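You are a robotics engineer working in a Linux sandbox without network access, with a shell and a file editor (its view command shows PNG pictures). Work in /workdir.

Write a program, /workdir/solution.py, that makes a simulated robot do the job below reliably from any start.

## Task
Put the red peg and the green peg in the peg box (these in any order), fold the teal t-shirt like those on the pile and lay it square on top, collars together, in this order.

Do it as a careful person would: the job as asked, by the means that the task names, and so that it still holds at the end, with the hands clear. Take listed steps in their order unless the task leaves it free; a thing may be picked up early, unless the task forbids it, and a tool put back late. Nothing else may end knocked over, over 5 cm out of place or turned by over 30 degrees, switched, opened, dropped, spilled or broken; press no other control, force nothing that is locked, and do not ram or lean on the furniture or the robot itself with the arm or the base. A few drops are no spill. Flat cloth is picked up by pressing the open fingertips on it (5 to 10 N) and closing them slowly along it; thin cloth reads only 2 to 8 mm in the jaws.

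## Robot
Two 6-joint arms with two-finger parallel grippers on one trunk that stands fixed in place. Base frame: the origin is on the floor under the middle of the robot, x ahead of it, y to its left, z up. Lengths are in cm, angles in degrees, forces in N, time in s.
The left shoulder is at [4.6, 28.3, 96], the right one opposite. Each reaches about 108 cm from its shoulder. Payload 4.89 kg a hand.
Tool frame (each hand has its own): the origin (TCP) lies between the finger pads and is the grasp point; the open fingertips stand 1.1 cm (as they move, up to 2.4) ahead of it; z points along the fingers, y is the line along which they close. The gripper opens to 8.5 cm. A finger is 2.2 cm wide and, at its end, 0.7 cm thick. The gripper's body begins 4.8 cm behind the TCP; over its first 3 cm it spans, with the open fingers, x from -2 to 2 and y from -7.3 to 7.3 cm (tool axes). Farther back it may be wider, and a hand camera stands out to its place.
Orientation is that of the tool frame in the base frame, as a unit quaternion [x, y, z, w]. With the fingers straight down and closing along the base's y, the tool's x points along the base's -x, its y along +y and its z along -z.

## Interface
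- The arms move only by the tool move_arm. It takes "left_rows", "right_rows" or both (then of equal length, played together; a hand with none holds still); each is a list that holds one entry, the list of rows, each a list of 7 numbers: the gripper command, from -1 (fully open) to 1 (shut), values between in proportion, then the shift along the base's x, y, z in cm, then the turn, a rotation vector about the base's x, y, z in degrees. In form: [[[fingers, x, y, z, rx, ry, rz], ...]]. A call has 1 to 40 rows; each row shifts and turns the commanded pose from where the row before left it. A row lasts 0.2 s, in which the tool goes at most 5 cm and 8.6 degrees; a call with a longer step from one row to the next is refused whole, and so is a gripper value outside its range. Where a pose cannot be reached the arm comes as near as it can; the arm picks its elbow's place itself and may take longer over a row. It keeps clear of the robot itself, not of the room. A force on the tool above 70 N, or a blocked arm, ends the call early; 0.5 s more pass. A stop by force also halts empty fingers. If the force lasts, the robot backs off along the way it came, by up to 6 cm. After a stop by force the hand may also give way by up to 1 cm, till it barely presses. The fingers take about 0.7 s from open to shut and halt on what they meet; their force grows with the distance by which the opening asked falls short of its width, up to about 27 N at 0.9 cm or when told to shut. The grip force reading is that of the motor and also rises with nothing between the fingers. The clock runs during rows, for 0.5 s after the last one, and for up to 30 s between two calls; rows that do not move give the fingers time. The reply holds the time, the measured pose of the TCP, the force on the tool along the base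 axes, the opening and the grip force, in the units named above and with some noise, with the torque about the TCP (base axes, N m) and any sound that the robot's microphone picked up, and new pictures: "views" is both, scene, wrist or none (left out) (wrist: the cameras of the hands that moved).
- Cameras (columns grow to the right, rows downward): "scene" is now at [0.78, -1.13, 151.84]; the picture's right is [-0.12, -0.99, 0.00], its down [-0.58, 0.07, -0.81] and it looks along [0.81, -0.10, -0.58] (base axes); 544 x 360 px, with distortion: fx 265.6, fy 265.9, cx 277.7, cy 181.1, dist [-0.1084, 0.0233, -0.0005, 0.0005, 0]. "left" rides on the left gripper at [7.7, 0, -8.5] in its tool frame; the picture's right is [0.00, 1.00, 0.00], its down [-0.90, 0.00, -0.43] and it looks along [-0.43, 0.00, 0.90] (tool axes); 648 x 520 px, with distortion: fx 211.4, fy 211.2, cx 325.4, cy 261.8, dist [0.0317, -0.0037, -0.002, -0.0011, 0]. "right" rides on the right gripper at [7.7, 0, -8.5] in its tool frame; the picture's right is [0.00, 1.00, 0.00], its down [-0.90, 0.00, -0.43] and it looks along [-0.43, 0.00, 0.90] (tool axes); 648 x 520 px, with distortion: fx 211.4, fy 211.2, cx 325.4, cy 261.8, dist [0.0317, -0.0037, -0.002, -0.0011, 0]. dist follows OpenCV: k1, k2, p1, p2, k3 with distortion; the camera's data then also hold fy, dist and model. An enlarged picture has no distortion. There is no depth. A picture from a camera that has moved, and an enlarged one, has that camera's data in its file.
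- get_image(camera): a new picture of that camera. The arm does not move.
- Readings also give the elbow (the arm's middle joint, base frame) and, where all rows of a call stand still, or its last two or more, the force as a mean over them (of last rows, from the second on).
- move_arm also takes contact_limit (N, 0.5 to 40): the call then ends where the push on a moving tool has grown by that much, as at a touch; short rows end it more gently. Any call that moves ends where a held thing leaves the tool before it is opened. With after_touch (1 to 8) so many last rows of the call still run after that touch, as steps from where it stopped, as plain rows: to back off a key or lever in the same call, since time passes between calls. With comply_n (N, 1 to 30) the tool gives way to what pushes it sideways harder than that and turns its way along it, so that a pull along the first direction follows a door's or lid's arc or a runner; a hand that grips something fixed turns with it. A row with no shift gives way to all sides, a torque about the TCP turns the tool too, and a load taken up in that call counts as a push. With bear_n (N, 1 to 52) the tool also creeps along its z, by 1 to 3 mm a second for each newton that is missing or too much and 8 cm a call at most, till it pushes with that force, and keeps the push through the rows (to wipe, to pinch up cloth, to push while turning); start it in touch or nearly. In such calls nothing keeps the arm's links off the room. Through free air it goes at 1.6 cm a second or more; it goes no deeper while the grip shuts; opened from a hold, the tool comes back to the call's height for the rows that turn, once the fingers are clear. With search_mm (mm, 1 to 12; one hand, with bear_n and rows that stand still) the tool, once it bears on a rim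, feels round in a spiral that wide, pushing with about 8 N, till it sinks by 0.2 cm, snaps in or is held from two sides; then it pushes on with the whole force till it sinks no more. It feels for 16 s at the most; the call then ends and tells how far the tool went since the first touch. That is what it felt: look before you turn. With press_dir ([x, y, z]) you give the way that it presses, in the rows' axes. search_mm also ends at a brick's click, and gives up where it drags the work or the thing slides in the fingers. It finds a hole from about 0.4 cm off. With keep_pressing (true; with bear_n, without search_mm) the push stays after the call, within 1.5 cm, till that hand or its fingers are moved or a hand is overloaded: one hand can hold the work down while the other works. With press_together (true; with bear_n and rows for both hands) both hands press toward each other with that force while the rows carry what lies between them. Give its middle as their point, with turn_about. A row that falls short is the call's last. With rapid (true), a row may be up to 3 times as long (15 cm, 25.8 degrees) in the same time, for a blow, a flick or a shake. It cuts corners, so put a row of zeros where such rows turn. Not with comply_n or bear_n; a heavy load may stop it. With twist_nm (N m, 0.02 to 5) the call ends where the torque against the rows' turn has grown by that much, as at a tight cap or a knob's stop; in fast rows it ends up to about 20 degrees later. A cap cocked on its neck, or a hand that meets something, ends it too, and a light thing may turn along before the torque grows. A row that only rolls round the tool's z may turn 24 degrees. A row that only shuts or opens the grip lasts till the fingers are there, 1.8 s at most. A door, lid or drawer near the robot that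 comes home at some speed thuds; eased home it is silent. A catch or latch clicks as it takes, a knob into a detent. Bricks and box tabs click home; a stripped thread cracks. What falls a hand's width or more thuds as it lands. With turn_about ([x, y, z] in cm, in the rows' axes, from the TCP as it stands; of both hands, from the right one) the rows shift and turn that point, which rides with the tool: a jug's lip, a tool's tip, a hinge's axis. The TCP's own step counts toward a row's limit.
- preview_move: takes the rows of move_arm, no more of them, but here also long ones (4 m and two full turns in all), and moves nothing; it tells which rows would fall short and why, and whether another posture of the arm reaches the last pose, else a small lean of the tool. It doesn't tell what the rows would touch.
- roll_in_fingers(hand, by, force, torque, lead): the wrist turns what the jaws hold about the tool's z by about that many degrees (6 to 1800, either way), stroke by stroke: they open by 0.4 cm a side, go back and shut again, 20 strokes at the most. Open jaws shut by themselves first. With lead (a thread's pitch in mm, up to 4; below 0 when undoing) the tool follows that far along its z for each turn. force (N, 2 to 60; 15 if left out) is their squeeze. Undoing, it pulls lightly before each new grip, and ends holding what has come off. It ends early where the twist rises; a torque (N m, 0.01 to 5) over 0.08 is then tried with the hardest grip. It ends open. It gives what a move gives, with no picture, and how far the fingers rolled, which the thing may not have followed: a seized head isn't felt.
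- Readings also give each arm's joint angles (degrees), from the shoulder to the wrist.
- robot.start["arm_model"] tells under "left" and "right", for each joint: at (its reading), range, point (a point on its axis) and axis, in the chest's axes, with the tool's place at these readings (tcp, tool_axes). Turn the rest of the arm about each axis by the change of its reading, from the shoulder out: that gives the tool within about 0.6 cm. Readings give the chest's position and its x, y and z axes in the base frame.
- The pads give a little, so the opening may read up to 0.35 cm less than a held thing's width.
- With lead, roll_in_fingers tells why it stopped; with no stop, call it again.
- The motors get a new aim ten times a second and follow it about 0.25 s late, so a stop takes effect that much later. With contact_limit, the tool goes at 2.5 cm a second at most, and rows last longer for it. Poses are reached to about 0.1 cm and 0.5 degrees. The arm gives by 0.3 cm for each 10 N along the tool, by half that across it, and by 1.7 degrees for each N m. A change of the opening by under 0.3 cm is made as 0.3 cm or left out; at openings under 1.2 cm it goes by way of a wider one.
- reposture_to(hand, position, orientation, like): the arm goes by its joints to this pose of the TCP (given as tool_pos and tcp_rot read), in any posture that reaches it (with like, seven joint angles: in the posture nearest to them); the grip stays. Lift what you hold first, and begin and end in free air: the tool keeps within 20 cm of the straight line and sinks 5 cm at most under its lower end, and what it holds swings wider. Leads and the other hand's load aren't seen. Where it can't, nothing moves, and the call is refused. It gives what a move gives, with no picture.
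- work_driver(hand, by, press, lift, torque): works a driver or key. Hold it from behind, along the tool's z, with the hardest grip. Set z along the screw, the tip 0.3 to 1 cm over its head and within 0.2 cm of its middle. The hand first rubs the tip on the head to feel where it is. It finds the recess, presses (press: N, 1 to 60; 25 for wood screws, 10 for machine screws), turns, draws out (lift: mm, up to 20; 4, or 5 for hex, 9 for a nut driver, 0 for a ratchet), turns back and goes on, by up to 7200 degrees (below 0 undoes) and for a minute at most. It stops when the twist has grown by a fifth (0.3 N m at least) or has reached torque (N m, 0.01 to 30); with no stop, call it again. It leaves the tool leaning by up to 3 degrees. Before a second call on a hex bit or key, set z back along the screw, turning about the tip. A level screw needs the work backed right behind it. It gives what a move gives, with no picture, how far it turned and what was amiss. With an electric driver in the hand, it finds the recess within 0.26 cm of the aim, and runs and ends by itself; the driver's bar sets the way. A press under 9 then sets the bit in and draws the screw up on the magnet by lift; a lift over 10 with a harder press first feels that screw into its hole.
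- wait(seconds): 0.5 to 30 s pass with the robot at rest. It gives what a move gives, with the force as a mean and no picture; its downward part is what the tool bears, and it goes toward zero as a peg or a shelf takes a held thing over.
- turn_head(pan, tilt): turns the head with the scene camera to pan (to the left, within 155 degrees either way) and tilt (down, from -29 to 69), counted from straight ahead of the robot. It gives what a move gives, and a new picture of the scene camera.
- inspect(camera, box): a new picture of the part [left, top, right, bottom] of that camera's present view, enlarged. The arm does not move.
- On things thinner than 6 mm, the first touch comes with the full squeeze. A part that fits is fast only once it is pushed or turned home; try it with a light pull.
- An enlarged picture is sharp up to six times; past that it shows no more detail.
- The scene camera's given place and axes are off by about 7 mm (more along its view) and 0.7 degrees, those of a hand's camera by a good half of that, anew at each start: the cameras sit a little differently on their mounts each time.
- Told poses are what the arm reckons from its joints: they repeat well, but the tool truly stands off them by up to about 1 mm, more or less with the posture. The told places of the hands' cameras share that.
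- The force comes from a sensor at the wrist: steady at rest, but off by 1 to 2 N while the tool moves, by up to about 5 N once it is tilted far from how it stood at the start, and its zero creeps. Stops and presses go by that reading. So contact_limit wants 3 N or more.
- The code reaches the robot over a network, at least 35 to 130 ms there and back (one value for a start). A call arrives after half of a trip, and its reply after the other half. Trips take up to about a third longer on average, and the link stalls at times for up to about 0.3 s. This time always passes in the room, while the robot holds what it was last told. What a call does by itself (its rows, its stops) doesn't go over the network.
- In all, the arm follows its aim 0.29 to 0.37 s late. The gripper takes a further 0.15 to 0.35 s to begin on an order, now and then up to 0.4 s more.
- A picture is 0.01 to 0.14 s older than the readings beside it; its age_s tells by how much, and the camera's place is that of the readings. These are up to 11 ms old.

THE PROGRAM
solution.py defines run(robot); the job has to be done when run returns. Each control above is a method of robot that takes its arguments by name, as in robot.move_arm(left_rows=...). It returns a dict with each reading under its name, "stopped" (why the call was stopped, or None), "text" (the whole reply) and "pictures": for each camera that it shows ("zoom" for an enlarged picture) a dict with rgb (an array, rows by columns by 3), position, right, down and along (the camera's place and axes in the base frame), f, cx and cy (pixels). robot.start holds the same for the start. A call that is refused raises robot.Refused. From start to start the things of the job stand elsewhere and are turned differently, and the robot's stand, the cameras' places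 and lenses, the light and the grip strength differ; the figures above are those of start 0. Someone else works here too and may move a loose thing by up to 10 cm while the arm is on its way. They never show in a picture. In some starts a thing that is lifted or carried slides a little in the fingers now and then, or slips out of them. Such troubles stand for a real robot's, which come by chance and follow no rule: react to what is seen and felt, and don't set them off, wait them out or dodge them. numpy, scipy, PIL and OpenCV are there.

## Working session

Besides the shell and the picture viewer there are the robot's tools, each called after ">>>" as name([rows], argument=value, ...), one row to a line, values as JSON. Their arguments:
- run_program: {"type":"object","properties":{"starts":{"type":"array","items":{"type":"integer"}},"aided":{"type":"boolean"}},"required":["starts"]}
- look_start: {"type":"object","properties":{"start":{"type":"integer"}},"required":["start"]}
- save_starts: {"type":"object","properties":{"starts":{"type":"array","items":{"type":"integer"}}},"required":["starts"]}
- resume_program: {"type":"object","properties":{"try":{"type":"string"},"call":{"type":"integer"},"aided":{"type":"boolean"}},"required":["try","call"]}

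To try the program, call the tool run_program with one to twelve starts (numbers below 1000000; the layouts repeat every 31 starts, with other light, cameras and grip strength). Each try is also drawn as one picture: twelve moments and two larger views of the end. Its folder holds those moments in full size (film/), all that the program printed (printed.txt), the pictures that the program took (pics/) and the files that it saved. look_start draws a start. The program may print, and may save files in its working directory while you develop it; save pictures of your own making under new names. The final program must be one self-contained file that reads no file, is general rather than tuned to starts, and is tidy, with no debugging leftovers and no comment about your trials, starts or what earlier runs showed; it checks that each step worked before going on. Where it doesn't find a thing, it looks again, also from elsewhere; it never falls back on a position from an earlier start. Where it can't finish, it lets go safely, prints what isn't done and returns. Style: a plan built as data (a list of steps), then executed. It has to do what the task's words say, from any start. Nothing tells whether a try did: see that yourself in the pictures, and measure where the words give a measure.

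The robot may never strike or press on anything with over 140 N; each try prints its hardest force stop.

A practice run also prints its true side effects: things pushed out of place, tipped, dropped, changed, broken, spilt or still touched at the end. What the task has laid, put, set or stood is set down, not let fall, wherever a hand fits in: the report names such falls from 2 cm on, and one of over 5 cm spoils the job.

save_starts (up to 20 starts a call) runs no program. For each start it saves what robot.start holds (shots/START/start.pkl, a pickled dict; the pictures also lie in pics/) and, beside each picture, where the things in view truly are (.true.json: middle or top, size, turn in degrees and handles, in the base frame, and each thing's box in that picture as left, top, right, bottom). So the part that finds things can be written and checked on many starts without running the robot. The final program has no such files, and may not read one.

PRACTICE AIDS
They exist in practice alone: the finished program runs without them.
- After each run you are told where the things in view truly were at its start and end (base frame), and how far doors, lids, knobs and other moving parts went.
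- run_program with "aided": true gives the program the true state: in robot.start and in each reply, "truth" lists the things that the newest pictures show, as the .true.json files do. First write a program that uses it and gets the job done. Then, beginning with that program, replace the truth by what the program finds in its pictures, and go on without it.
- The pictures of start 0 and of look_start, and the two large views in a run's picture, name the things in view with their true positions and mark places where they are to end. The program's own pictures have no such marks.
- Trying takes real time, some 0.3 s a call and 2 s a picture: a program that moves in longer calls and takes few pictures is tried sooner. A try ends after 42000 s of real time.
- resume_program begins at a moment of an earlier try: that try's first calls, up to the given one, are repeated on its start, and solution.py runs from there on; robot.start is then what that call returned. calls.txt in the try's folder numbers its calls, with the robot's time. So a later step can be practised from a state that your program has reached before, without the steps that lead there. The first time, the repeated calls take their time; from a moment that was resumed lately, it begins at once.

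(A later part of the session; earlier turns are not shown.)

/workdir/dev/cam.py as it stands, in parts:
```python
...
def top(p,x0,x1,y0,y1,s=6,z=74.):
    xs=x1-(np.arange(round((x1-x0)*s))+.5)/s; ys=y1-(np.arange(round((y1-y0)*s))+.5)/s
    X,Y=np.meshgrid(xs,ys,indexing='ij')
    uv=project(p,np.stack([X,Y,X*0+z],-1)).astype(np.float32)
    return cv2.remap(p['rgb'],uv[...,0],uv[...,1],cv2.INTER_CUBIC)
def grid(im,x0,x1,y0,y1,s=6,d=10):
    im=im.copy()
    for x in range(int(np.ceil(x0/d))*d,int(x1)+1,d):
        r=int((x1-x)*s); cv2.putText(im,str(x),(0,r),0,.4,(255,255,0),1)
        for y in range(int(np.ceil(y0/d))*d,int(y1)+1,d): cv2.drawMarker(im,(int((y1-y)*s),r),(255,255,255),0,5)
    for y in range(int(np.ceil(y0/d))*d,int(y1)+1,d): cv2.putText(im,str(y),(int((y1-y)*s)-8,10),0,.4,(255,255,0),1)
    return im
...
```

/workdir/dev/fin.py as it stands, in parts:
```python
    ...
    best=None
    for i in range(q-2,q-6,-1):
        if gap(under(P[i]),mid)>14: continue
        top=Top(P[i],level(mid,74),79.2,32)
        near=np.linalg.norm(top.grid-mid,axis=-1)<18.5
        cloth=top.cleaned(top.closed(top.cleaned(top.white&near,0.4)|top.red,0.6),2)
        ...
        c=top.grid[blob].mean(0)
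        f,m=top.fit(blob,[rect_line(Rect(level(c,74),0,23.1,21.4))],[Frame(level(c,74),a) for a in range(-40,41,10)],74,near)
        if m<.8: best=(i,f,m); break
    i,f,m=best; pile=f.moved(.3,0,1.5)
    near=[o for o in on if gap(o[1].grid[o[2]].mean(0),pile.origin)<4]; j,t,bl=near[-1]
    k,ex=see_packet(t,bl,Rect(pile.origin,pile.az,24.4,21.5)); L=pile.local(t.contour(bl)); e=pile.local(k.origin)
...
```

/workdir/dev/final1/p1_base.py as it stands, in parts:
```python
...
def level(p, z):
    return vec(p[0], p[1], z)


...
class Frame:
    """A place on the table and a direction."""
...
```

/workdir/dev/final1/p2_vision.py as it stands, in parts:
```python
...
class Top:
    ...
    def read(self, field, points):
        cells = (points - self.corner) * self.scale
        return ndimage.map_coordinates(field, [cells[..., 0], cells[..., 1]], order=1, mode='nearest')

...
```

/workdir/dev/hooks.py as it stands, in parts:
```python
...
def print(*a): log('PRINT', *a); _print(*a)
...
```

View /workdir/tmp/a.png

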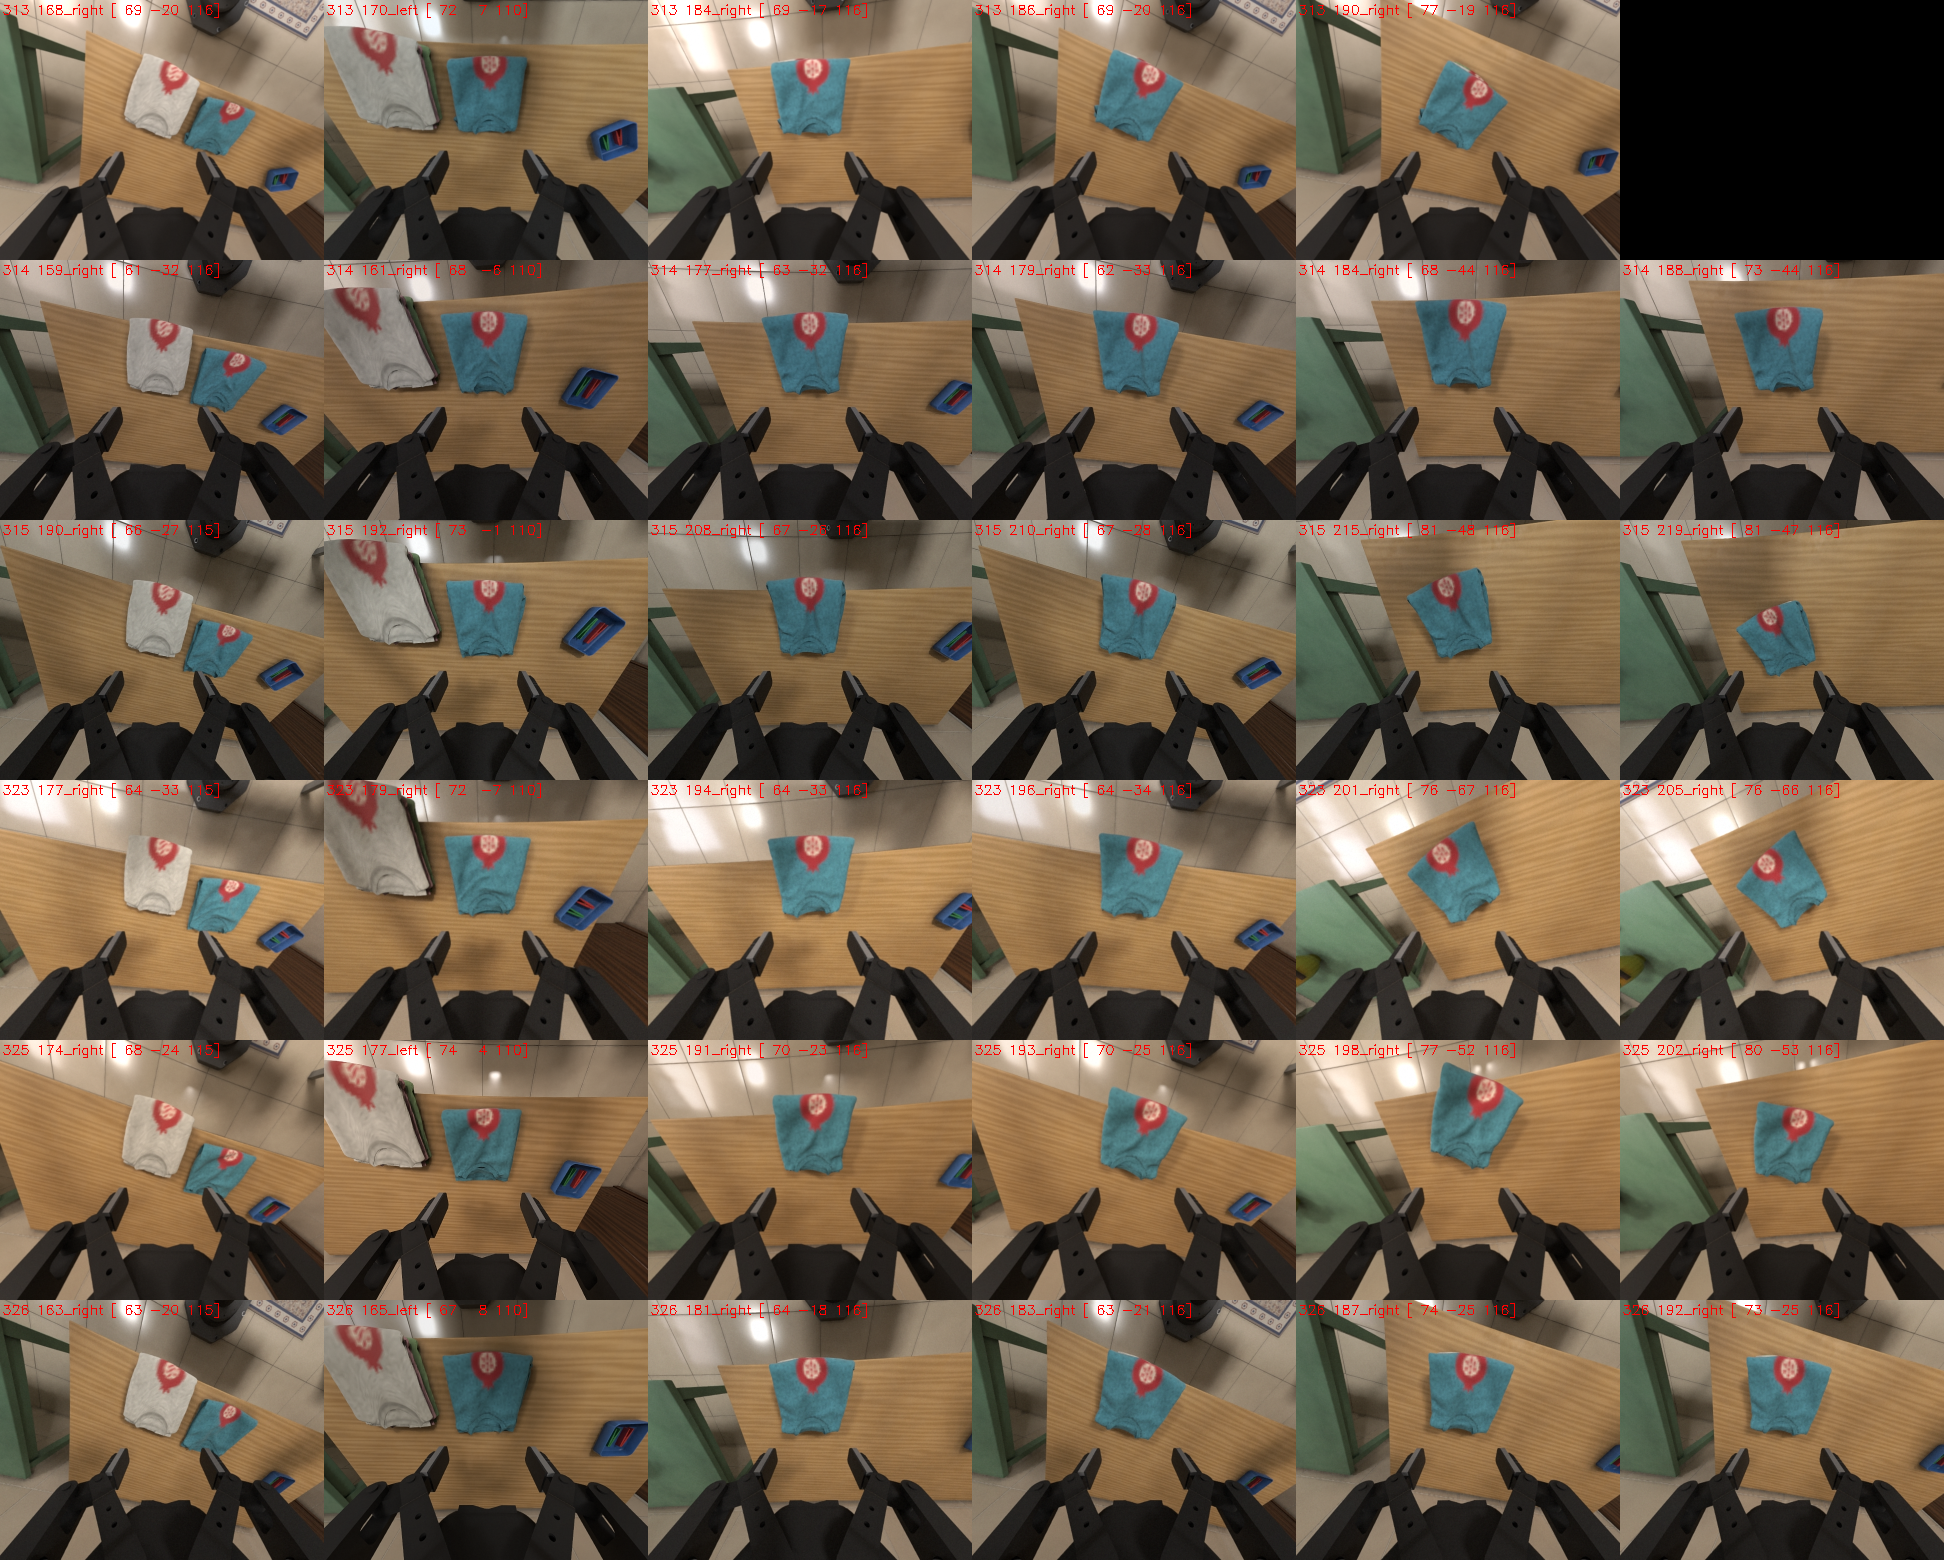

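```bash
cd /workdir/dev; python - <<'EOF'
s=open('fin.py').read()
s=s.replace("for i in range(q-2,q-6,-1):","for i in range(q-3,q-6,-1):")
s=s.replace("near=np.linalg.norm(top.grid-mid,axis=-1)<18.5","near=(np.linalg.norm(top.grid-mid,axis=-1)<20)&(top.grid[...,0]>mid[0]-6)")
s=s.replace("[Frame(level(c,74),a) for a in range(-40,41,10)]","[Frame(level(mid,74),a) for a in range(-40,41,10)]")
s=s.replace("    near=[o for o in on","    print(s,nm[i],f.origin,f.az,m,mid)\n    near=[o for o in on")
open('fin.py','w').write(s)
EOF
rm -f ../tmp/a.png; time python fin.py 022 313,314,315,323,325,326; grep -n "def rect_line" -A12 p2_vision.py;  grep -n "    def fit" -A40 p2_vision.py | head -70
```

```text
313 313 168_right [ 74.59228168 -18.03529756  74.        ] -3.189728908362383 0.4474958184165997 [ 75.29393472 -17.70991077]
313 pile misfit 0.45; laid 22.3 x 21.7 off [0.6 0.5] turn -3 sticks out 0.4; edges far 0.1 near -1.5 left 1.1 right 0.1 | end 21.7 x 22.4 out 0.4
314 314 159_right [ 67.81146514 -32.59443255  74.        ] 0.0681978583286309 0.4163463113443775 [ 67.89893846 -32.49412025]
314 pile misfit 0.42; laid 23.3 x 21.4 off [0.2 0. ] turn 1 sticks out 1.1; edges far -0.1 near -0.6 left 0.3 right 1.3 | end 23.3 x 21.3 out 1.1
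315 315 190_right [ 72.78909118 -26.40962333  74.        ] -0.4989738559658008 0.49300668364208505 [ 73.16675534 -26.9595828 ]
315 pile misfit 0.49; laid 22.7 x 20.8 off [ 0.5 -0.3] turn -1 sticks out 0.6; edges far -0.2 near -1.1 left -0.1 right 0.4 | end 23.0 x 21.0 out 0.7
323 323 177_right [ 69.70278049 -33.64846097  74.        ] -4.661090642208222 0.44410489083808796 [ 69.87755029 -33.49590335]
323 pile misfit 0.44; laid 23.2 x 21.5 off [0.3 0.4] turn 2 sticks out 1.0; edges far 0.6 near -0.8 left 1.1 right 0.4 | end 21.8 x 23.3 out 0.9
325 325 174_right [ 75.10149122 -23.62166995  74.        ] -4.335149310159608 0.43881106126479247 [ 75.41803566 -22.84717707]
325 pile misfit 0.44; laid 22.8 x 21.6 off [0.1 0.6] turn -1 sticks out 0.5; edges far -0.1 near -0.8 left 1.3 right -0.2 | end 21.6 x 22.7 out 0.5
326 326 163_right [ 68.54977244 -18.37373314  74.        ] -1.500181511087419 0.4845881071404578 [ 69.39771169 -18.42579199]
326 pile misfit 0.48; laid 22.5 x 22.0 off [0.8 0. ] turn -1 sticks out 0.8; edges far 0.1 near -1.7 left 1.2 right 0.3 | end 22.4 x 22.0 out 0.9
159:def rect_line(rect):
160-    a, b = rect.length / 2, rect.width / 2
161-    return [(-a, -b), (-a, b), (a, b), (a, -b), (-a, -b)]
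162-
163-
164-def collar_depth(s):
165-    return np.interp(abs(s), list(COLLAR_PROFILE), list(COLLAR_PROFILE.values()))
166-
167-
168-def collar_line(half_width):
169-    return [(collar_depth(s), s) for s in np.linspace(-half_width, half_width, 21)]
170-
171-
121:    def fit(self, blob, lines, guesses, z, usable=None):
122-        """Lay lines (the blob on their right) on the blob's edge; gives their frame and the mean misfit."""
123-        inward = ndimage.distance_transform_edt(blob) - ndimage.distance_transform_edt(~blob) - blob + 0.5
124-        inward /= self.scale
125-        weight = (self.seen if usable is None else self.seen & usable).astype(float)
126-        points, normals = sampled(lines)
127-        offsets = vec(0, 1.5, -1.5)[:, None]
128-        probes = points + offsets[..., None] * normals
129-
130-        def misfit(poses):
131-            x, y, angle = (poses[..., i, None, None] for i in range(3))
132-            cos, sin = np.cos(angle / 15), np.sin(angle / 15)
133-            places = np.stack([x + cos * probes[..., 0] - sin * probes[..., 1],
134-                               y + sin * probes[..., 0] + cos * probes[..., 1]], -1)
135-            errors = np.minimum(np.abs(self.read(inward, places) - 0.9 * offsets), 1.5)
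136-            counts = self.read(weight, places)
137-            hidden = 1 - counts.mean((-1, -2))
138-            return (errors * counts).mean((-1, -2)) + 0.4 * hidden + 3 * np.maximum(hidden - 0.45, 0)
139-
140-        starts = np.array([[*guess.origin[:2], 15 * np.radians(guess.az)] for guess in guesses])
141-        simplex = np.vstack([np.zeros(3), 0.8 * np.eye(3)])
142-        best = min((optimize.minimize(misfit, start, method='Nelder-Mead',
143-                                      options={'xatol': 0.05, 'fatol': 0.003, 'initial_simplex': start + simplex})
144-                    for start in starts[np.argsort(misfit(starts))[:5]]), key=lambda result: result.fun)
145-        return Frame((*best.x[:2], z), wrap(np.degrees(best.x[2] / 15))), float(best.fun)
146-
147-
148-def sampled(lines, spacing=1.0):
149-    """Evenly spaced points along lines, and the normals to their right."""
150-    points, normals = [], []
151-    for start, end in (leg for line in lines for leg in zip(np.array(line[:-1]), np.array(line[1:]))):
152-        length = np.linalg.norm(end - start)
153-        count = max(int(round(length / spacing)), 1)
154-        points += [start + (end - start) * (i + 0.5) / count for i in range(count)]
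155-        normals += [vec(end[1] - start[1], start[0] - end[0]) / length] * count
156-    return np.array(points), np.array(normals)
157-
158-
159-def rect_line(rect):
160-    a, b = rect.length / 2, rect.width / 2
161-    return [(-a, -b), (-a, b), (a, b), (a, -b), (-a, -b)]
real	0m9.979s
user	0m9.:00s
sys	0m0.388s
```

View /workdir/tmp/a.png

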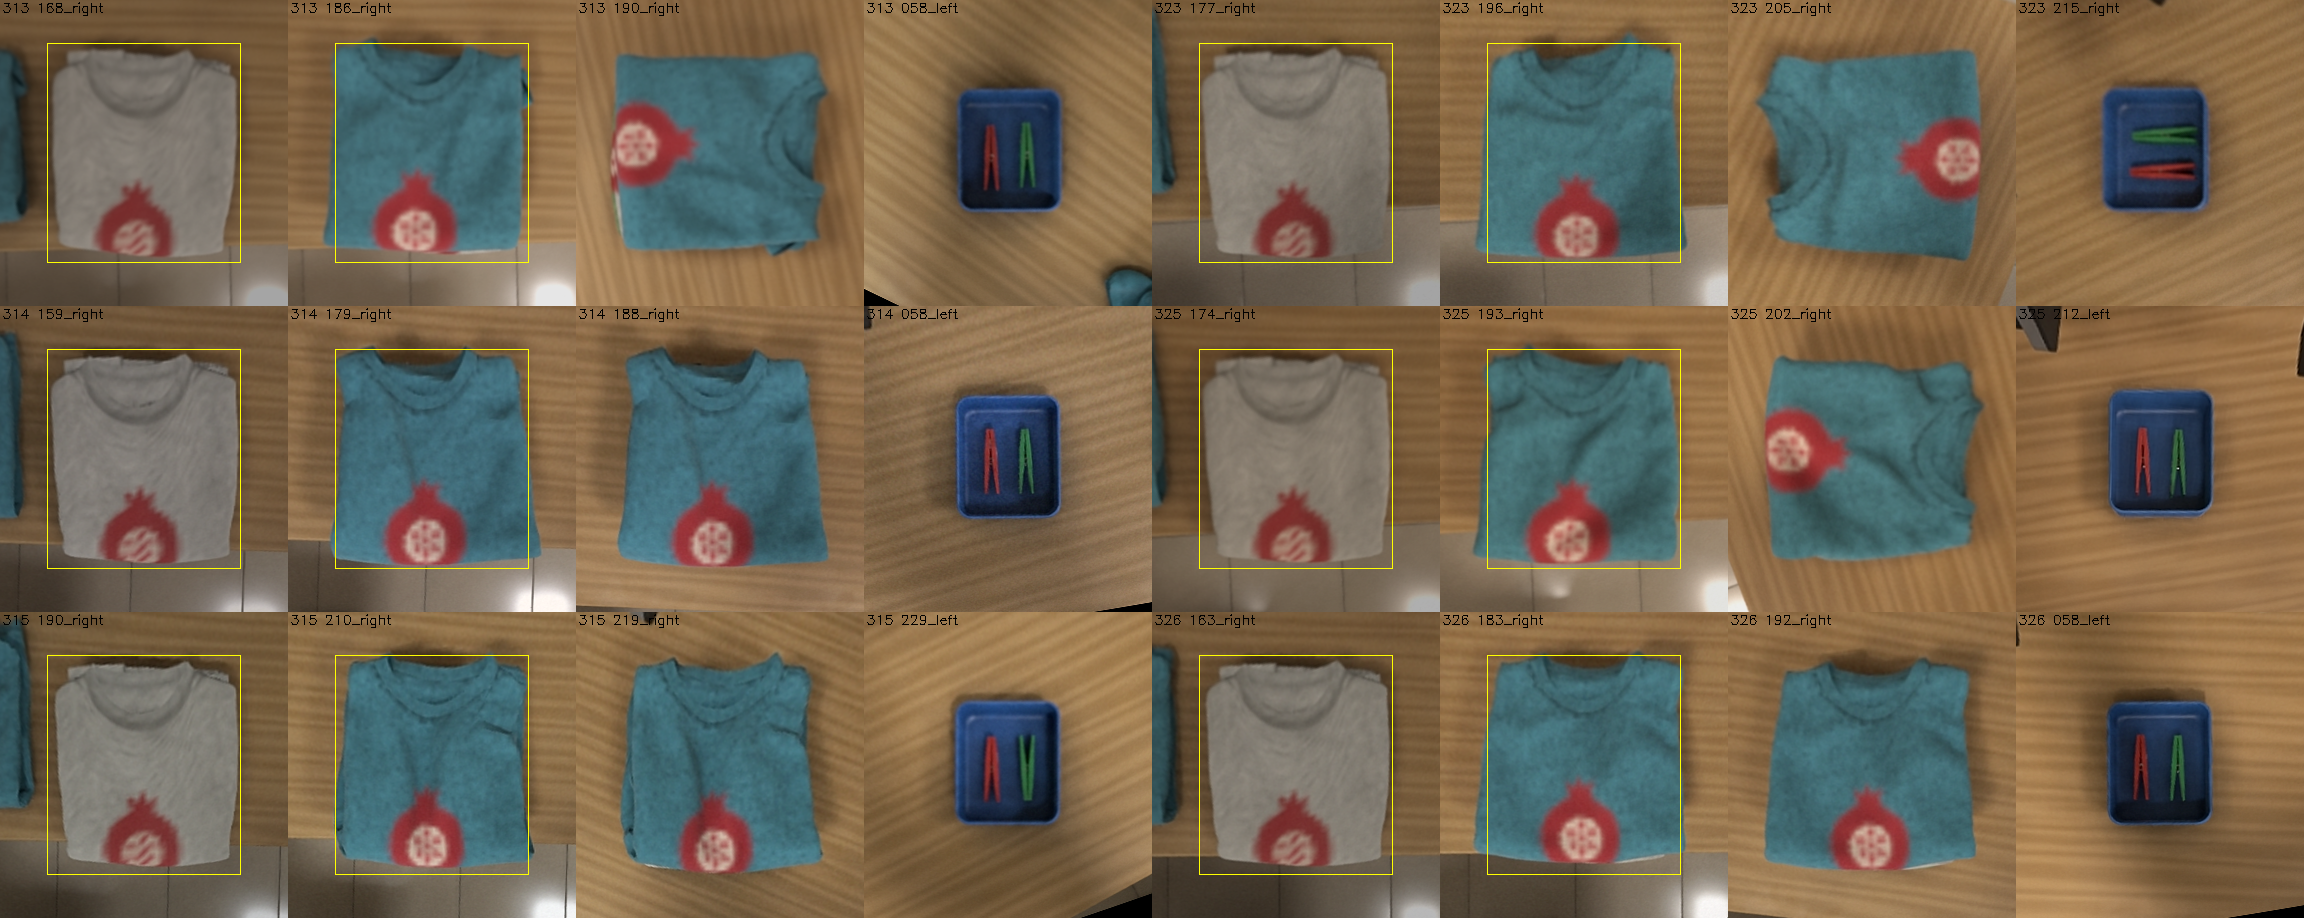

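```bash
cd /workdir; ls runs | sed 's/_start/ /' | awk '{a[$1]=a[$1]" "$2"("($2%31)")"} END{for(k in a) print k, a[k]}' | sort | tail -12; md5sum solution.py dev/final1/solution.py; df -h /workdir | tail -1
```

```text
010  0(0) 11(11) 14(14) 21(21) 22(22) 5(5)
011  0(0) 11(11) 2(2) 4(4) 5(5) 9(9)
012  0(0) 11(11) 2(2) 4(4) 5(5) 9(9)
013  0(0) 11(11) 2(2) 4(4) 5(5) 9(9)
014  0(0) 11(11) 2(2) 3(3) 4(4) 5(5)
015  0(0) 11(11) 2(2) 3(3) 4(4) 5(5)
016  0(0) 13(13) 16(16) 2(2) 5(5) 9(9)
017  10(10) 12(12) 17(17) 40(9) 7(7) 8(8)
018  11(11) 14(14) 18(18) 20(20) 24(24) 6(6)
020  20(20) 23(23) 26(26) 27(27) 30(30) 32(1)
021  200(14) 204(18) 213(27) 217(0) 218(1) 219(2)
022  313(3) 314(4) 315(5) 323(13) 325(15) 326(16)
006ca46f0ca05ef2371e554289e77749  solution.py
006ca46f0ca05ef2371e554289e77749  dev/final1/solution.py
/dev/vda        252G  6.2G   75G   8% /
```

```bash
cd /workdir; ls shots | tr '\n' ' '; cat dev/mockall.sh; cat dev/build.sh
```

```text
0 1 10 11 12 128 13 14 15 159 16 17 18 19 2 20 200 201 202 203 204 205 206 207 208 209 21 210 211 212 213 214 215 216 217 218 219 22 23 24 25 26 27 28 29 3 30 35 4 5 6 66 7 8 9 97 #!/bin/bash
cd /workdir/dev; L=${@:-$(seq 0 30)}; A=(); B=(); i=0; for n in $L; do if ((i++%2)); then A+=($n); else B+=($n); fi; done
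(MD=mock OMP_NUM_THREADS=1 python3 mock.py ${A[@]} > ../tmp/m1.txt 2>&1 &  MD=mock2 OMP_NUM_THREADS=1 python3 mock.py ${B[@]} > ../tmp/m2.txt 2>&1; wait); cat ../tmp/m1.txt ../tmp/m2.txt | sort -n | cut -c1-260
#!/bin/bash
# build.sh [extra.py]: development build;  build.sh final: clean build
cd /workdir/dev; cat p1_base.py p2_vision.py p3_job.py > core.py
if [ "$1" = final ]; then cp core.py ../solution.py; else cat core.py hooks.py $1 > ../solution.py; fi
```

```bash
cd /workdir; sed -n 1,480p solution.py
```

```text
"""Put two pegs in their box, fold a t-shirt and lay it on the pile of folded ones.

The shirt is stretched between its sleeves and drawn up over the table's edge, which smooths it; taken
by its hem it is drawn up once more, face down, and folded.  Laying it on the pile takes both hands,
so the pile is slid to where both reach and is pushed back to its place afterwards.
Lengths are in cm, angles in degrees.
"""
from collections import Counter, namedtuple
from contextlib import suppress

import cv2
import numpy as np
from scipy import ndimage, optimize
from scipy.spatial.transform import Rotation

HANDS = ('left', 'right')
SIDE = {'left': 1, 'right': -1}
OTHER = {'left': 'right', 'right': 'left'}
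UP = np.array([0.0, 0.0, 1.0])
OPEN = 8.5
PAD_OUTLINE = [(1.4, -2.5), (1.4, 0.4), (0.95, 1.0), (-0.8, 1.0), (-1.0, 0.7), (-1.0, -2.5)]     # tool x, z

USUAL_TABLE_HEIGHT = 75.0
WOOD = (0.26, -0.42)        # log(red / green) and log(blue / green) of a wooden top
PEG_THICKNESS = 1.6
BOX_HEIGHT = 3.5
PILE_HEIGHT = 6.2

# The shirt's pattern: t runs from the tips of the collar to the hem, s across.
SHIRT_LENGTH = 48.7
BODY_HALF_WIDTH = 17.2
COLLAR_PROFILE = {0.0: 1.1, 3.0: 0.8, 5.5: 0.0, 7.0: 0.95, 10.0: 2.15, 14.4: 4.1}      # s: t

# Where it is held.
SLEEVE_SPAN = 50.0
CORNER_HOLD = 44.2          # t
SLEEVE_HOLD = 17.0          # t
FOLD_MARGIN = 1.2           # a side is turned over this far inside the finished edge
COLLAR_LEAD = 0.7           # the collar is laid this far past the hem
CLOTH_LAG = 1.0             # a dragged shirt stays this far behind the fingers

# A pinch at an edge of the cloth: how much it takes in, with what opening, how far from the sides,
# and the tilt that brings the outer finger down on the table.
Pinch = namedtuple('Pinch', 'bite opening inset tilt', defaults=(0, 0))
SIDE_PINCH = Pinch(2.8, 3.7)
HEM_PINCH = Pinch(3.2, 4.0, 1.8, 4)
COLLAR_PINCH = Pinch(3.2, 4.0, 1.7)
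PACKET_PINCH = Pinch(5.0, 6.5, 3.2, -3.5)
# Letting go of a held end: the opening, then how far on and at what height the fingers tip it over.
Release = namedtuple('Release', 'opening ahead up')
COLLAR_RELEASE = Release(7.0, 6.5, 2.0)
PACKET_RELEASE = Release(5.5, 5.0, 4.0)
ONE_LAYER, TWO_LAYERS = 0.08, 0.25      # the least that the jaws read with so much cloth in them
CLOTH_PRESS = 6.3           # N
ARM_STIFFNESS = 25.0        # N/cm


class Trouble(Exception):
    """A step did not work."""


class Miss(Trouble):
    """A step did not work, but left everything as it was."""


# ---------------------------------------------------------------- geometry

def vec(*values):
    return np.array(values, float)


def heading(az):
    return vec(np.cos(np.radians(az)), np.sin(np.radians(az)), 0)


def azimuth(v):
    return float(np.degrees(np.arctan2(v[1], v[0])))


def wrap(angle, period=360):
    return (angle + period / 2) % period - period / 2


def gap(p, q):
    return float(np.hypot(p[0] - q[0], p[1] - q[1]))


def level(p, z):
    return vec(p[0], p[1], z)


def turn(axis, angle):
    return Rotation.from_rotvec(axis * angle, degrees=True)


class Frame:
    """A place on the table and a direction."""

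    def __init__(self, origin, az):
        self.origin, self.az = np.array(origin, float), az
        self.x, self.y = heading(az), heading(az + 90)

    def at(self, ahead=0.0, left=0.0, up=0.0):
        return self.origin + ahead * self.x + left * self.y + up * UP

    def local(self, points):
        shift = np.asarray(points)[..., :2] - self.origin[:2]
        return np.stack([shift @ self.x[:2], shift @ self.y[:2]], -1)

    def moved(self, ahead=0.0, left=0.0, angle=0.0):
        return Frame(self.at(ahead, left), self.az + angle)


class Rect(Frame):
    """A rectangle round its frame's origin."""

    def __init__(self, origin, az, length, width):
        super().__init__(origin, az)
        self.length, self.width = length, width

    def corners(self):
        return np.array([self.at(a * self.length / 2, b * self.width / 2)
                         for a, b in ((1, 1), (-1, 1), (-1, -1), (1, -1))])

    def placed(self, origin, az):
        return Rect(origin, az, self.length, self.width)

    def facing(self, az):
        """The same rectangle, with the one of its four directions that lies nearest to az."""
        quarters = round(wrap(az - self.az) / 90)
        size = (self.width, self.length) if quarters % 2 else (self.length, self.width)
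        return Rect(self.origin, wrap(self.az + 90 * quarters), *size)


# ---------------------------------------------------------------- arms

def tool(yaw, tilt=0.0, towards=None):
    """Fingers down and closing across yaw, their tips then swung by tilt towards a direction."""
    towards = yaw if towards is None else towards
    return turn(heading(towards - 90), tilt) * turn(UP, yaw) * Rotation.from_quat([0, 1, 0, 0])


def tip_lead(opening):
    """How far the fingertips stand ahead of the grasp point."""
    return 2.4 - 1.3 * (opening / OPEN) ** 2.2


def corner_drop(rot):
    """How far a leaning fingertip's lower corner lies under its middle."""
    return 1.1 * abs(rot.as_matrix()[2, 0])


def slant(rot):
    """The angle between the fingers and the vertical."""
    return np.degrees(np.arccos(np.clip(-rot.as_matrix()[2, 2], -1, 1)))


def arm_base(hand):
    return vec(6, 42 * SIDE[hand], 96)


def outward(hand, point):
    return azimuth(point - arm_base(hand))


def nearest_hand(point):
    return min(HANDS, key=lambda hand: gap(point, arm_base(hand)))


def margins(hand, tip, rot):
    """What the arm has to spare at this fingertip pose: in its stretch and in its joints' ranges."""
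    upper, fore = 42.5, 39.2
    x_axis, _, z_axis = rot.as_matrix().T
    wrist = tip - 26.6 * z_axis - arm_base(hand)
    pan = azimuth(wrist) + SIDE[hand] * np.degrees(np.arcsin(13.4 / max(np.hypot(*wrist[:2]), 13.5)))
    link = np.cross(z_axis, heading(pan + 90))
    link /= max(np.linalg.norm(link), 1e-9)
    out, up = (wrist - 10 * link) @ heading(pan), (wrist - 10 * link)[2]
    span = np.hypot(out, up)
    elbow = np.arccos(np.clip((span ** 2 - upper ** 2 - fore ** 2) / (2 * upper * fore), -1, 1))
    shoulder = np.arctan2(out, up) - np.arctan2(fore * np.sin(elbow), upper + fore * np.cos(elbow))
    pitch = shoulder + elbow + np.arctan2(link[2], link @ heading(pan))
    roll = np.arctan2(z_axis @ np.cross(link, x_axis), -link @ x_axis)
    spare = vec(112, 150, 273, 175) - np.degrees([shoulder, elbow, pitch, abs(roll)])
    return 81.5 - span, spare.min() / 3


def slack(hand, tip, rot):
    return min(margins(hand, tip, rot))


def leaned(hand, tip, rot, tilt):
    """This orientation with the fingertips swung away from the arm's base."""
    return turn(heading(outward(hand, tip) - 90), tilt) * rot


def stretched(hand, tip, rot):
    """This orientation, leaned outward as far as the arm's length calls for."""
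    for tilt in range(0, 80):
        if margins(hand, tip, leaned(hand, tip, rot, tilt))[0] > 0.6:
            return leaned(hand, tip, rot, tilt)
    return rot


def reach(lane, across, tilt=44):
    """How far along a lane both hands reach at table height, each that far to its side of the middle."""
    for ahead in np.arange(SHIRT_LENGTH, 10, -0.5):
        tips = {hand: lane.at(ahead, SIDE[hand] * across, 2) for hand in HANDS}
        if all(margins(hand, tip, leaned(hand, tip, tool(lane.az), tilt))[0] > 0.8 for hand, tip in tips.items()):
            break
    return ahead


def least_tilt(poses, least=0, most=34):
    """The smallest tilt at which all of poses(tilt), as (hand, tip, rot), can be reached; else None."""
    for tilt in np.arange(least, most + 1, 2.0):
        if all(slack(*pose) > 0.8 for pose in poses(tilt)):
            return tilt
    return None


def natural_yaw(hand, point, axis):
    """The direction along an axis that points away from the arm."""
    away = outward(hand, point) - 10 * SIDE[hand]
    return away + wrap(axis - away, 180)


def upright(hand, points, axis, least=0, most=34):
    """An orientation that closes across the axis, with level fingertips, and reaches all points."""
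    yaw = natural_yaw(hand, points[0], axis)
    tilt = least_tilt(lambda t: [(hand, p, tool(yaw, t)) for p in points], least, most)
    return None if tilt is None else tool(yaw, tilt)


def pair(frame, ahead, up, width, tilt=0.0, lean=0.0):
    """Both hands side by side, closing along the frame, tilted forward and leaning apart."""
    return {hand: (frame.at(ahead, SIDE[hand] * width / 2, up),
                   turn(frame.x, -SIDE[hand] * lean) * tool(frame.az - 90 * SIDE[hand], tilt, frame.az))
            for hand in HANDS}


def listed(key):
    return [(hand, *key[hand][:2]) for hand in HANDS if hand in key]


def jaws(opening, hands=HANDS, rows=1):
    return dict({hand: (None, None, opening) for hand in hands}, rows=rows)


def opened(key, opening, rows=3):
    return dict({hand: (tip, rot, opening) for hand, tip, rot in listed(key)}, rows=rows)


def pause(rows=1):
    return {'rows': rows}


class Arms:
    """Moves the fingertips through keys: {hand: (tip, rot, opening), 'rows': at least, 'step': cm a row}.

    What a key leaves out stays as it is.
    """

    def __init__(self, robot):
        self.robot, self.reading = robot, robot.start
        self.opening = {hand: robot.start[hand + '_opening'] for hand in HANDS}

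    def rot(self, hand):
        return Rotation.from_quat(self.reading[hand + '_tcp_rot'])

    def tip(self, hand):
        return vec(*self.reading[hand + '_tool_pos']) + tip_lead(self.opening[hand]) * self.rot(hand).apply(UP)

    def width(self, hand):
        return self.reading[hand + '_opening']

    def bearing(self, hand):
        return self.reading[hand + '_wrist_force'][2]

    def holds(self, hand, least=ONE_LAYER):
        return self.opening[hand] == 0 and self.width(hand) > least

    def rows(self, keys):
        hands = [hand for hand in HANDS if any(hand in key for key in keys)]
        rows = {hand: [] for hand in hands}
        state = {hand: (self.tip(hand), self.rot(hand), self.opening[hand]) for hand in hands}
        for key in keys:
            count, step, legs = key.get('rows', 1), key.get('step', 4.9), {}
            for hand in hands:
                tip0, rot0, open0 = state[hand]
                asked = (*key.get(hand, ()), None, None, None)
                tip, rot, opening = (old if new is None else new for new, old in zip(asked, state[hand]))
                rot = stretched(hand, tip + (tip_lead(0) - tip_lead(opening)) * rot.apply(UP), rot)
                shift = tip - tip_lead(opening) * rot.apply(UP) - tip0 + tip_lead(open0) * rot0.apply(UP)
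                twist = (rot * rot0.inv()).as_rotvec(degrees=True)
                legs[hand], state[hand] = (open0, opening, shift, twist), (tip, rot, opening)
                count = max(count, int(np.ceil(np.linalg.norm(shift) / step)),
                            int(np.ceil(np.linalg.norm(twist) / (1.7 * max(step, 5)))))
            for hand, (open0, opening, shift, twist) in legs.items():
                for width in np.linspace(open0, opening, count + 1)[1:]:
                    grip = np.clip(1 - 2 * width / OPEN, -1, 1)
                    rows[hand].append([float(x) for x in (grip, *shift / count, *twist / count)])
        return rows, state

    def move(self, *keys, feel=None):
        """Play the keys.  With feel (N) the move may end at a touch; tells whether it did."""
        rows, goal = self.rows(keys)
        options = {'contact_limit': feel} if feel else {}
        if any(key.get('step', 0) > 5 for key in keys):
            options['rapid'] = True
        for first in range(0, len(next(iter(rows.values()))), 40):
            part = {hand + '_rows': [own[first:first + 40]] for hand, own in rows.items()}
            self.reading = self.robot.move_arm(**part, **options)
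            if self.reading['stopped']:
                break
        before = dict(self.opening)
        self.opening.update({hand: goal[hand][2] for hand in goal})
        missed = any(np.linalg.norm(self.tip(hand) - goal[hand][0]) > 2.5 for hand in goal)
        if self.reading['stopped'] or missed:
            for hand in goal:
                shut = self.width(hand) < 2.2 and 0 in (before[hand], goal[hand][2])
                self.opening[hand] = 0 if shut else self.width(hand)
            if not (feel and self.reading['stopped']):
                raise Trouble(self.reading['stopped'] or 'an arm fell short of its aim')
        return bool(self.reading['stopped'])


# ---------------------------------------------------------------- pictures

def project(picture, points):
    shift = points - np.asarray(picture['position'])
    depth = shift @ np.asarray(picture['along'])
    x, y = (shift @ np.asarray(picture[axis]) / np.maximum(depth, 1e-3) for axis in ('right', 'down'))
    r2 = np.minimum(x * x + y * y, 10)
    if picture.get('dist') is not None:
        k1, k2, p1, p2, k3 = picture['dist']
        gain = 1 + k1 * r2 + k2 * r2 ** 2 + k3 * r2 ** 3
        x, y = (x * gain + 2 * p1 * x * y + p2 * (r2 + 2 * x * x),
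                y * gain + p1 * (r2 + 2 * y * y) + 2 * p2 * x * y)
    pixels = np.stack([picture['f'] * x + picture['cx'], picture.get('fy', picture['f']) * y + picture['cy']], -1)
    pixels[(depth <= 0) | (r2 > 4.5)] = -1000
    return pixels.astype(np.float32)


def see_mount(picture, tcp, rot):
    """How far a hand's camera sits off its given place, in tool axes, by the dark pads of the open fingers."""
    light = cv2.GaussianBlur(np.log(picture['rgb'].max(-1).astype(np.float32) + 10), (0, 0), 0.8)
    points, normals = sampled([PAD_OUTLINE], 0.2)
    probes = np.array([np.vstack([np.insert(points + out * normals, 1, side * 4.265, axis=1) for side in (1, -1)])
                       for out in (0.12, -0.12)])

    def contrast(shifts):
        pixels = project(picture, tcp + (probes - shifts[..., None, None, :]) @ rot.as_matrix().T)
        values = ndimage.map_coordinates(light, [pixels[..., 1], pixels[..., 0]], order=1)
        return np.tanh(2 * (values[..., 0, :] - values[..., 1, :])).mean(-1)

    shifts = np.mgrid[-1.2:1.21:0.15, -1.05:1.06:0.15, -1.8:1.81:0.2].reshape(3, -1).T
    start = shifts[contrast(shifts).argmax()]
    best = optimize.minimize(lambda shift: -contrast(shift), start, method='Nelder-Mead',
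                             options={'xatol': 0.01, 'initial_simplex': start + 0.1 * np.eye(4, 3)})
    return best.x if -best.fun > 0.75 else None


def chroma(rgb):
    logs = np.log(rgb.astype(np.float32) + 4)
    return np.stack([logs[..., 0] - logs[..., 1], logs[..., 2] - logs[..., 1], logs[..., 1]], -1)


def wood_colour(colours):
    """The colour of the table among those of a view of it: the yellowest cluster that could be wood."""
    colours = colours[(np.abs(colours[:, :2] - WOOD) < 0.25).all(-1) & (colours[:, 2] > 3.9)]
    if len(colours) < 50:
        return vec(*WOOD, 4.8)
    wood = np.median(colours[colours[:, 1] <= np.percentile(colours[:, 1], 30)], 0)
    for _ in range(3):
        offsets = np.abs(colours[:, :2] - wood[:2]).max(-1)
        wood = np.median(colours[offsets <= max(0.1, offsets.min())], 0)
    return wood


def disc(radius):
    size = 2 * int(round(radius)) + 1
    return cv2.getStructuringElement(cv2.MORPH_ELLIPSE, (size, size))


class Top:
    """A picture redrawn from above at one height, and sorted into colours measured against the table's."""

    def __init__(self, picture, centre, z, half=45, scale=4):
        self.scale, self.z, self.eye = scale, z, np.asarray(picture['position'])
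        self.corner = vec(centre[0], centre[1]) - half + 0.5 / scale
        steps = np.arange(int(2 * half * scale)) / scale
        self.grid = np.stack(np.meshgrid(self.corner[0] + steps, self.corner[1] + steps, indexing='ij'), -1)
        pixels = project(picture, np.dstack([self.grid, np.full(self.grid.shape[:2], z)]))
        rgb = cv2.GaussianBlur(np.ascontiguousarray(picture['rgb']), (3, 3), 0.7)
        inside = ((pixels > 1) & (pixels < vec(rgb.shape[1], rgb.shape[0]) - 2)).all(-1)
        inside[[0, -1]] = inside[:, [0, -1]] = False
        colours = chroma(cv2.remap(rgb, pixels, None, cv2.INTER_LINEAR))
        a, b, light = np.moveaxis(colours - wood_colour(colours[inside][::5]), -1, 0)
        grey = (a > -0.42) & (a < -0.09) & (b > 0.17) & (b < 0.6)
        self.seen = inside & ~self.grown(self.cleaned(grey & (light < -0.95), 0.5), 0.8)
        self.table = inside & (np.abs(a) < 0.12) & (np.abs(b) < 0.14)
        self.blue = inside & (a < -0.3) & (b > 0.66)
        self.teal = inside & (a < -0.4) & (b > 0.2) & (b < 0.66) & (b < 0.1 - 0.85 * a) & (light > -1.3)
        self.red = inside & (a > 0.28) & (b > -0.15)
        self.green = inside & (a < -0.33) & (b < 0.12)
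        self.white = inside & grey & (light > -0.5)

    def grown(self, mask, radius):
        return cv2.dilate(mask.astype(np.uint8), disc(radius * self.scale)) > 0

    def cleaned(self, mask, radius):
        return cv2.morphologyEx(mask.astype(np.uint8), cv2.MORPH_OPEN, disc(radius * self.scale)) > 0

    def closed(self, mask, radius):
        return ndimage.binary_fill_holes(~self.cleaned(~mask, radius))

    def hull(self, blob):
        corners = cv2.convexHull(cv2.findNonZero(blob.astype(np.uint8)))
        return cv2.fillConvexPoly(np.zeros(blob.shape, np.uint8), corners, 1) > 0

    def area(self, mask):
        return mask.sum() / self.scale ** 2

    def blobs(self, mask, least, most):
        labels, _ = ndimage.label(mask)
        areas = np.bincount(labels.ravel()) / self.scale ** 2
        return [labels == i for i in np.argsort(-areas) if i and least <= areas[i] <= most][:12]

    def rim_share(self, blob, mask):
        rim = self.grown(blob, 2.2) & ~self.grown(blob, 1.0) & self.seen
        return mask[rim].mean() if rim.any() else 0.0

    def contour(self, blob):
        line = max(cv2.findContours(blob.astype(np.uint8), cv2.RETR_EXTERNAL, cv2.CHAIN_APPROX_NONE)[0], key=len)
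        return line[:, 0, ::-1] / self.scale + self.corner

    def rect(self, blob, z):
        (x, y), (length, width), az = cv2.minAreaRect(self.contour(blob).astype(np.float32))
        return Rect((x, y, z), az, length + 1 / self.scale, width + 1 / self.scale)

    def read(self, field, points):
        cells = (points - self.corner) * self.scale
        return ndimage.map_coordinates(field, [cells[..., 0], cells[..., 1]], order=1, mode='nearest')

    def fit(self, blob, lines, guesses, z, usable=None):
        """Lay lines (the blob on their right) on the blob's edge; gives their frame and the mean misfit."""
        inward = ndimage.distance_transform_edt(blob) - ndimage.distance_transform_edt(~blob) - blob + 0.5
        inward /= self.scale
        weight = (self.seen if usable is None else self.seen & usable).astype(float)
        points, normals = sampled(lines)
        offsets = vec(0, 1.5, -1.5)[:, None]
        probes = points + offsets[..., None] * normals

        def misfit(poses):
            x, y, angle = (poses[..., i, None, None] for i in range(3))
            cos, sin = np.cos(angle / 15), np.sin(angle / 15)
            places = np.stack([x + cos * probes[..., 0] - sin * probes[..., 1],
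                               y + sin * probes[..., 0] + cos * probes[..., 1]], -1)
            errors = np.minimum(np.abs(self.read(inward, places) - 0.9 * offsets), 1.5)
            counts = self.read(weight, places)
            hidden = 1 - counts.mean((-1, -2))
            return (errors * counts).mean((-1, -2)) + 0.4 * hidden + 3 * np.maximum(hidden - 0.45, 0)

        starts = np.array([[*guess.origin[:2], 15 * np.radians(guess.az)] for guess in guesses])
        simplex = np.vstack([np.zeros(3), 0.8 * np.eye(3)])
        best = min((optimize.minimize(misfit, start, method='Nelder-Mead',
                                      options={'xatol': 0.05, 'fatol': 0.003, 'initial_simplex': start + simplex})
                    for start in starts[np.argsort(misfit(starts))[:5]]), key=lambda result: result.fun)
        return Frame((*best.x[:2], z), wrap(np.degrees(best.x[2] / 15))), float(best.fun)


def sampled(lines, spacing=1.0):
    """Evenly spaced points along lines, and the normals to their right."""
    points, normals = [], []
    for start, end in (leg for line in lines for leg in zip(np.array(line[:-1]), np.array(line[1:]))):
        length = np.linalg.norm(end - start)
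        count = max(int(round(length / spacing)), 1)
        points += [start + (end - start) * (i + 0.5) / count for i in range(count)]
        normals += [vec(end[1] - start[1], start[0] - end[0]) / length] * count
```

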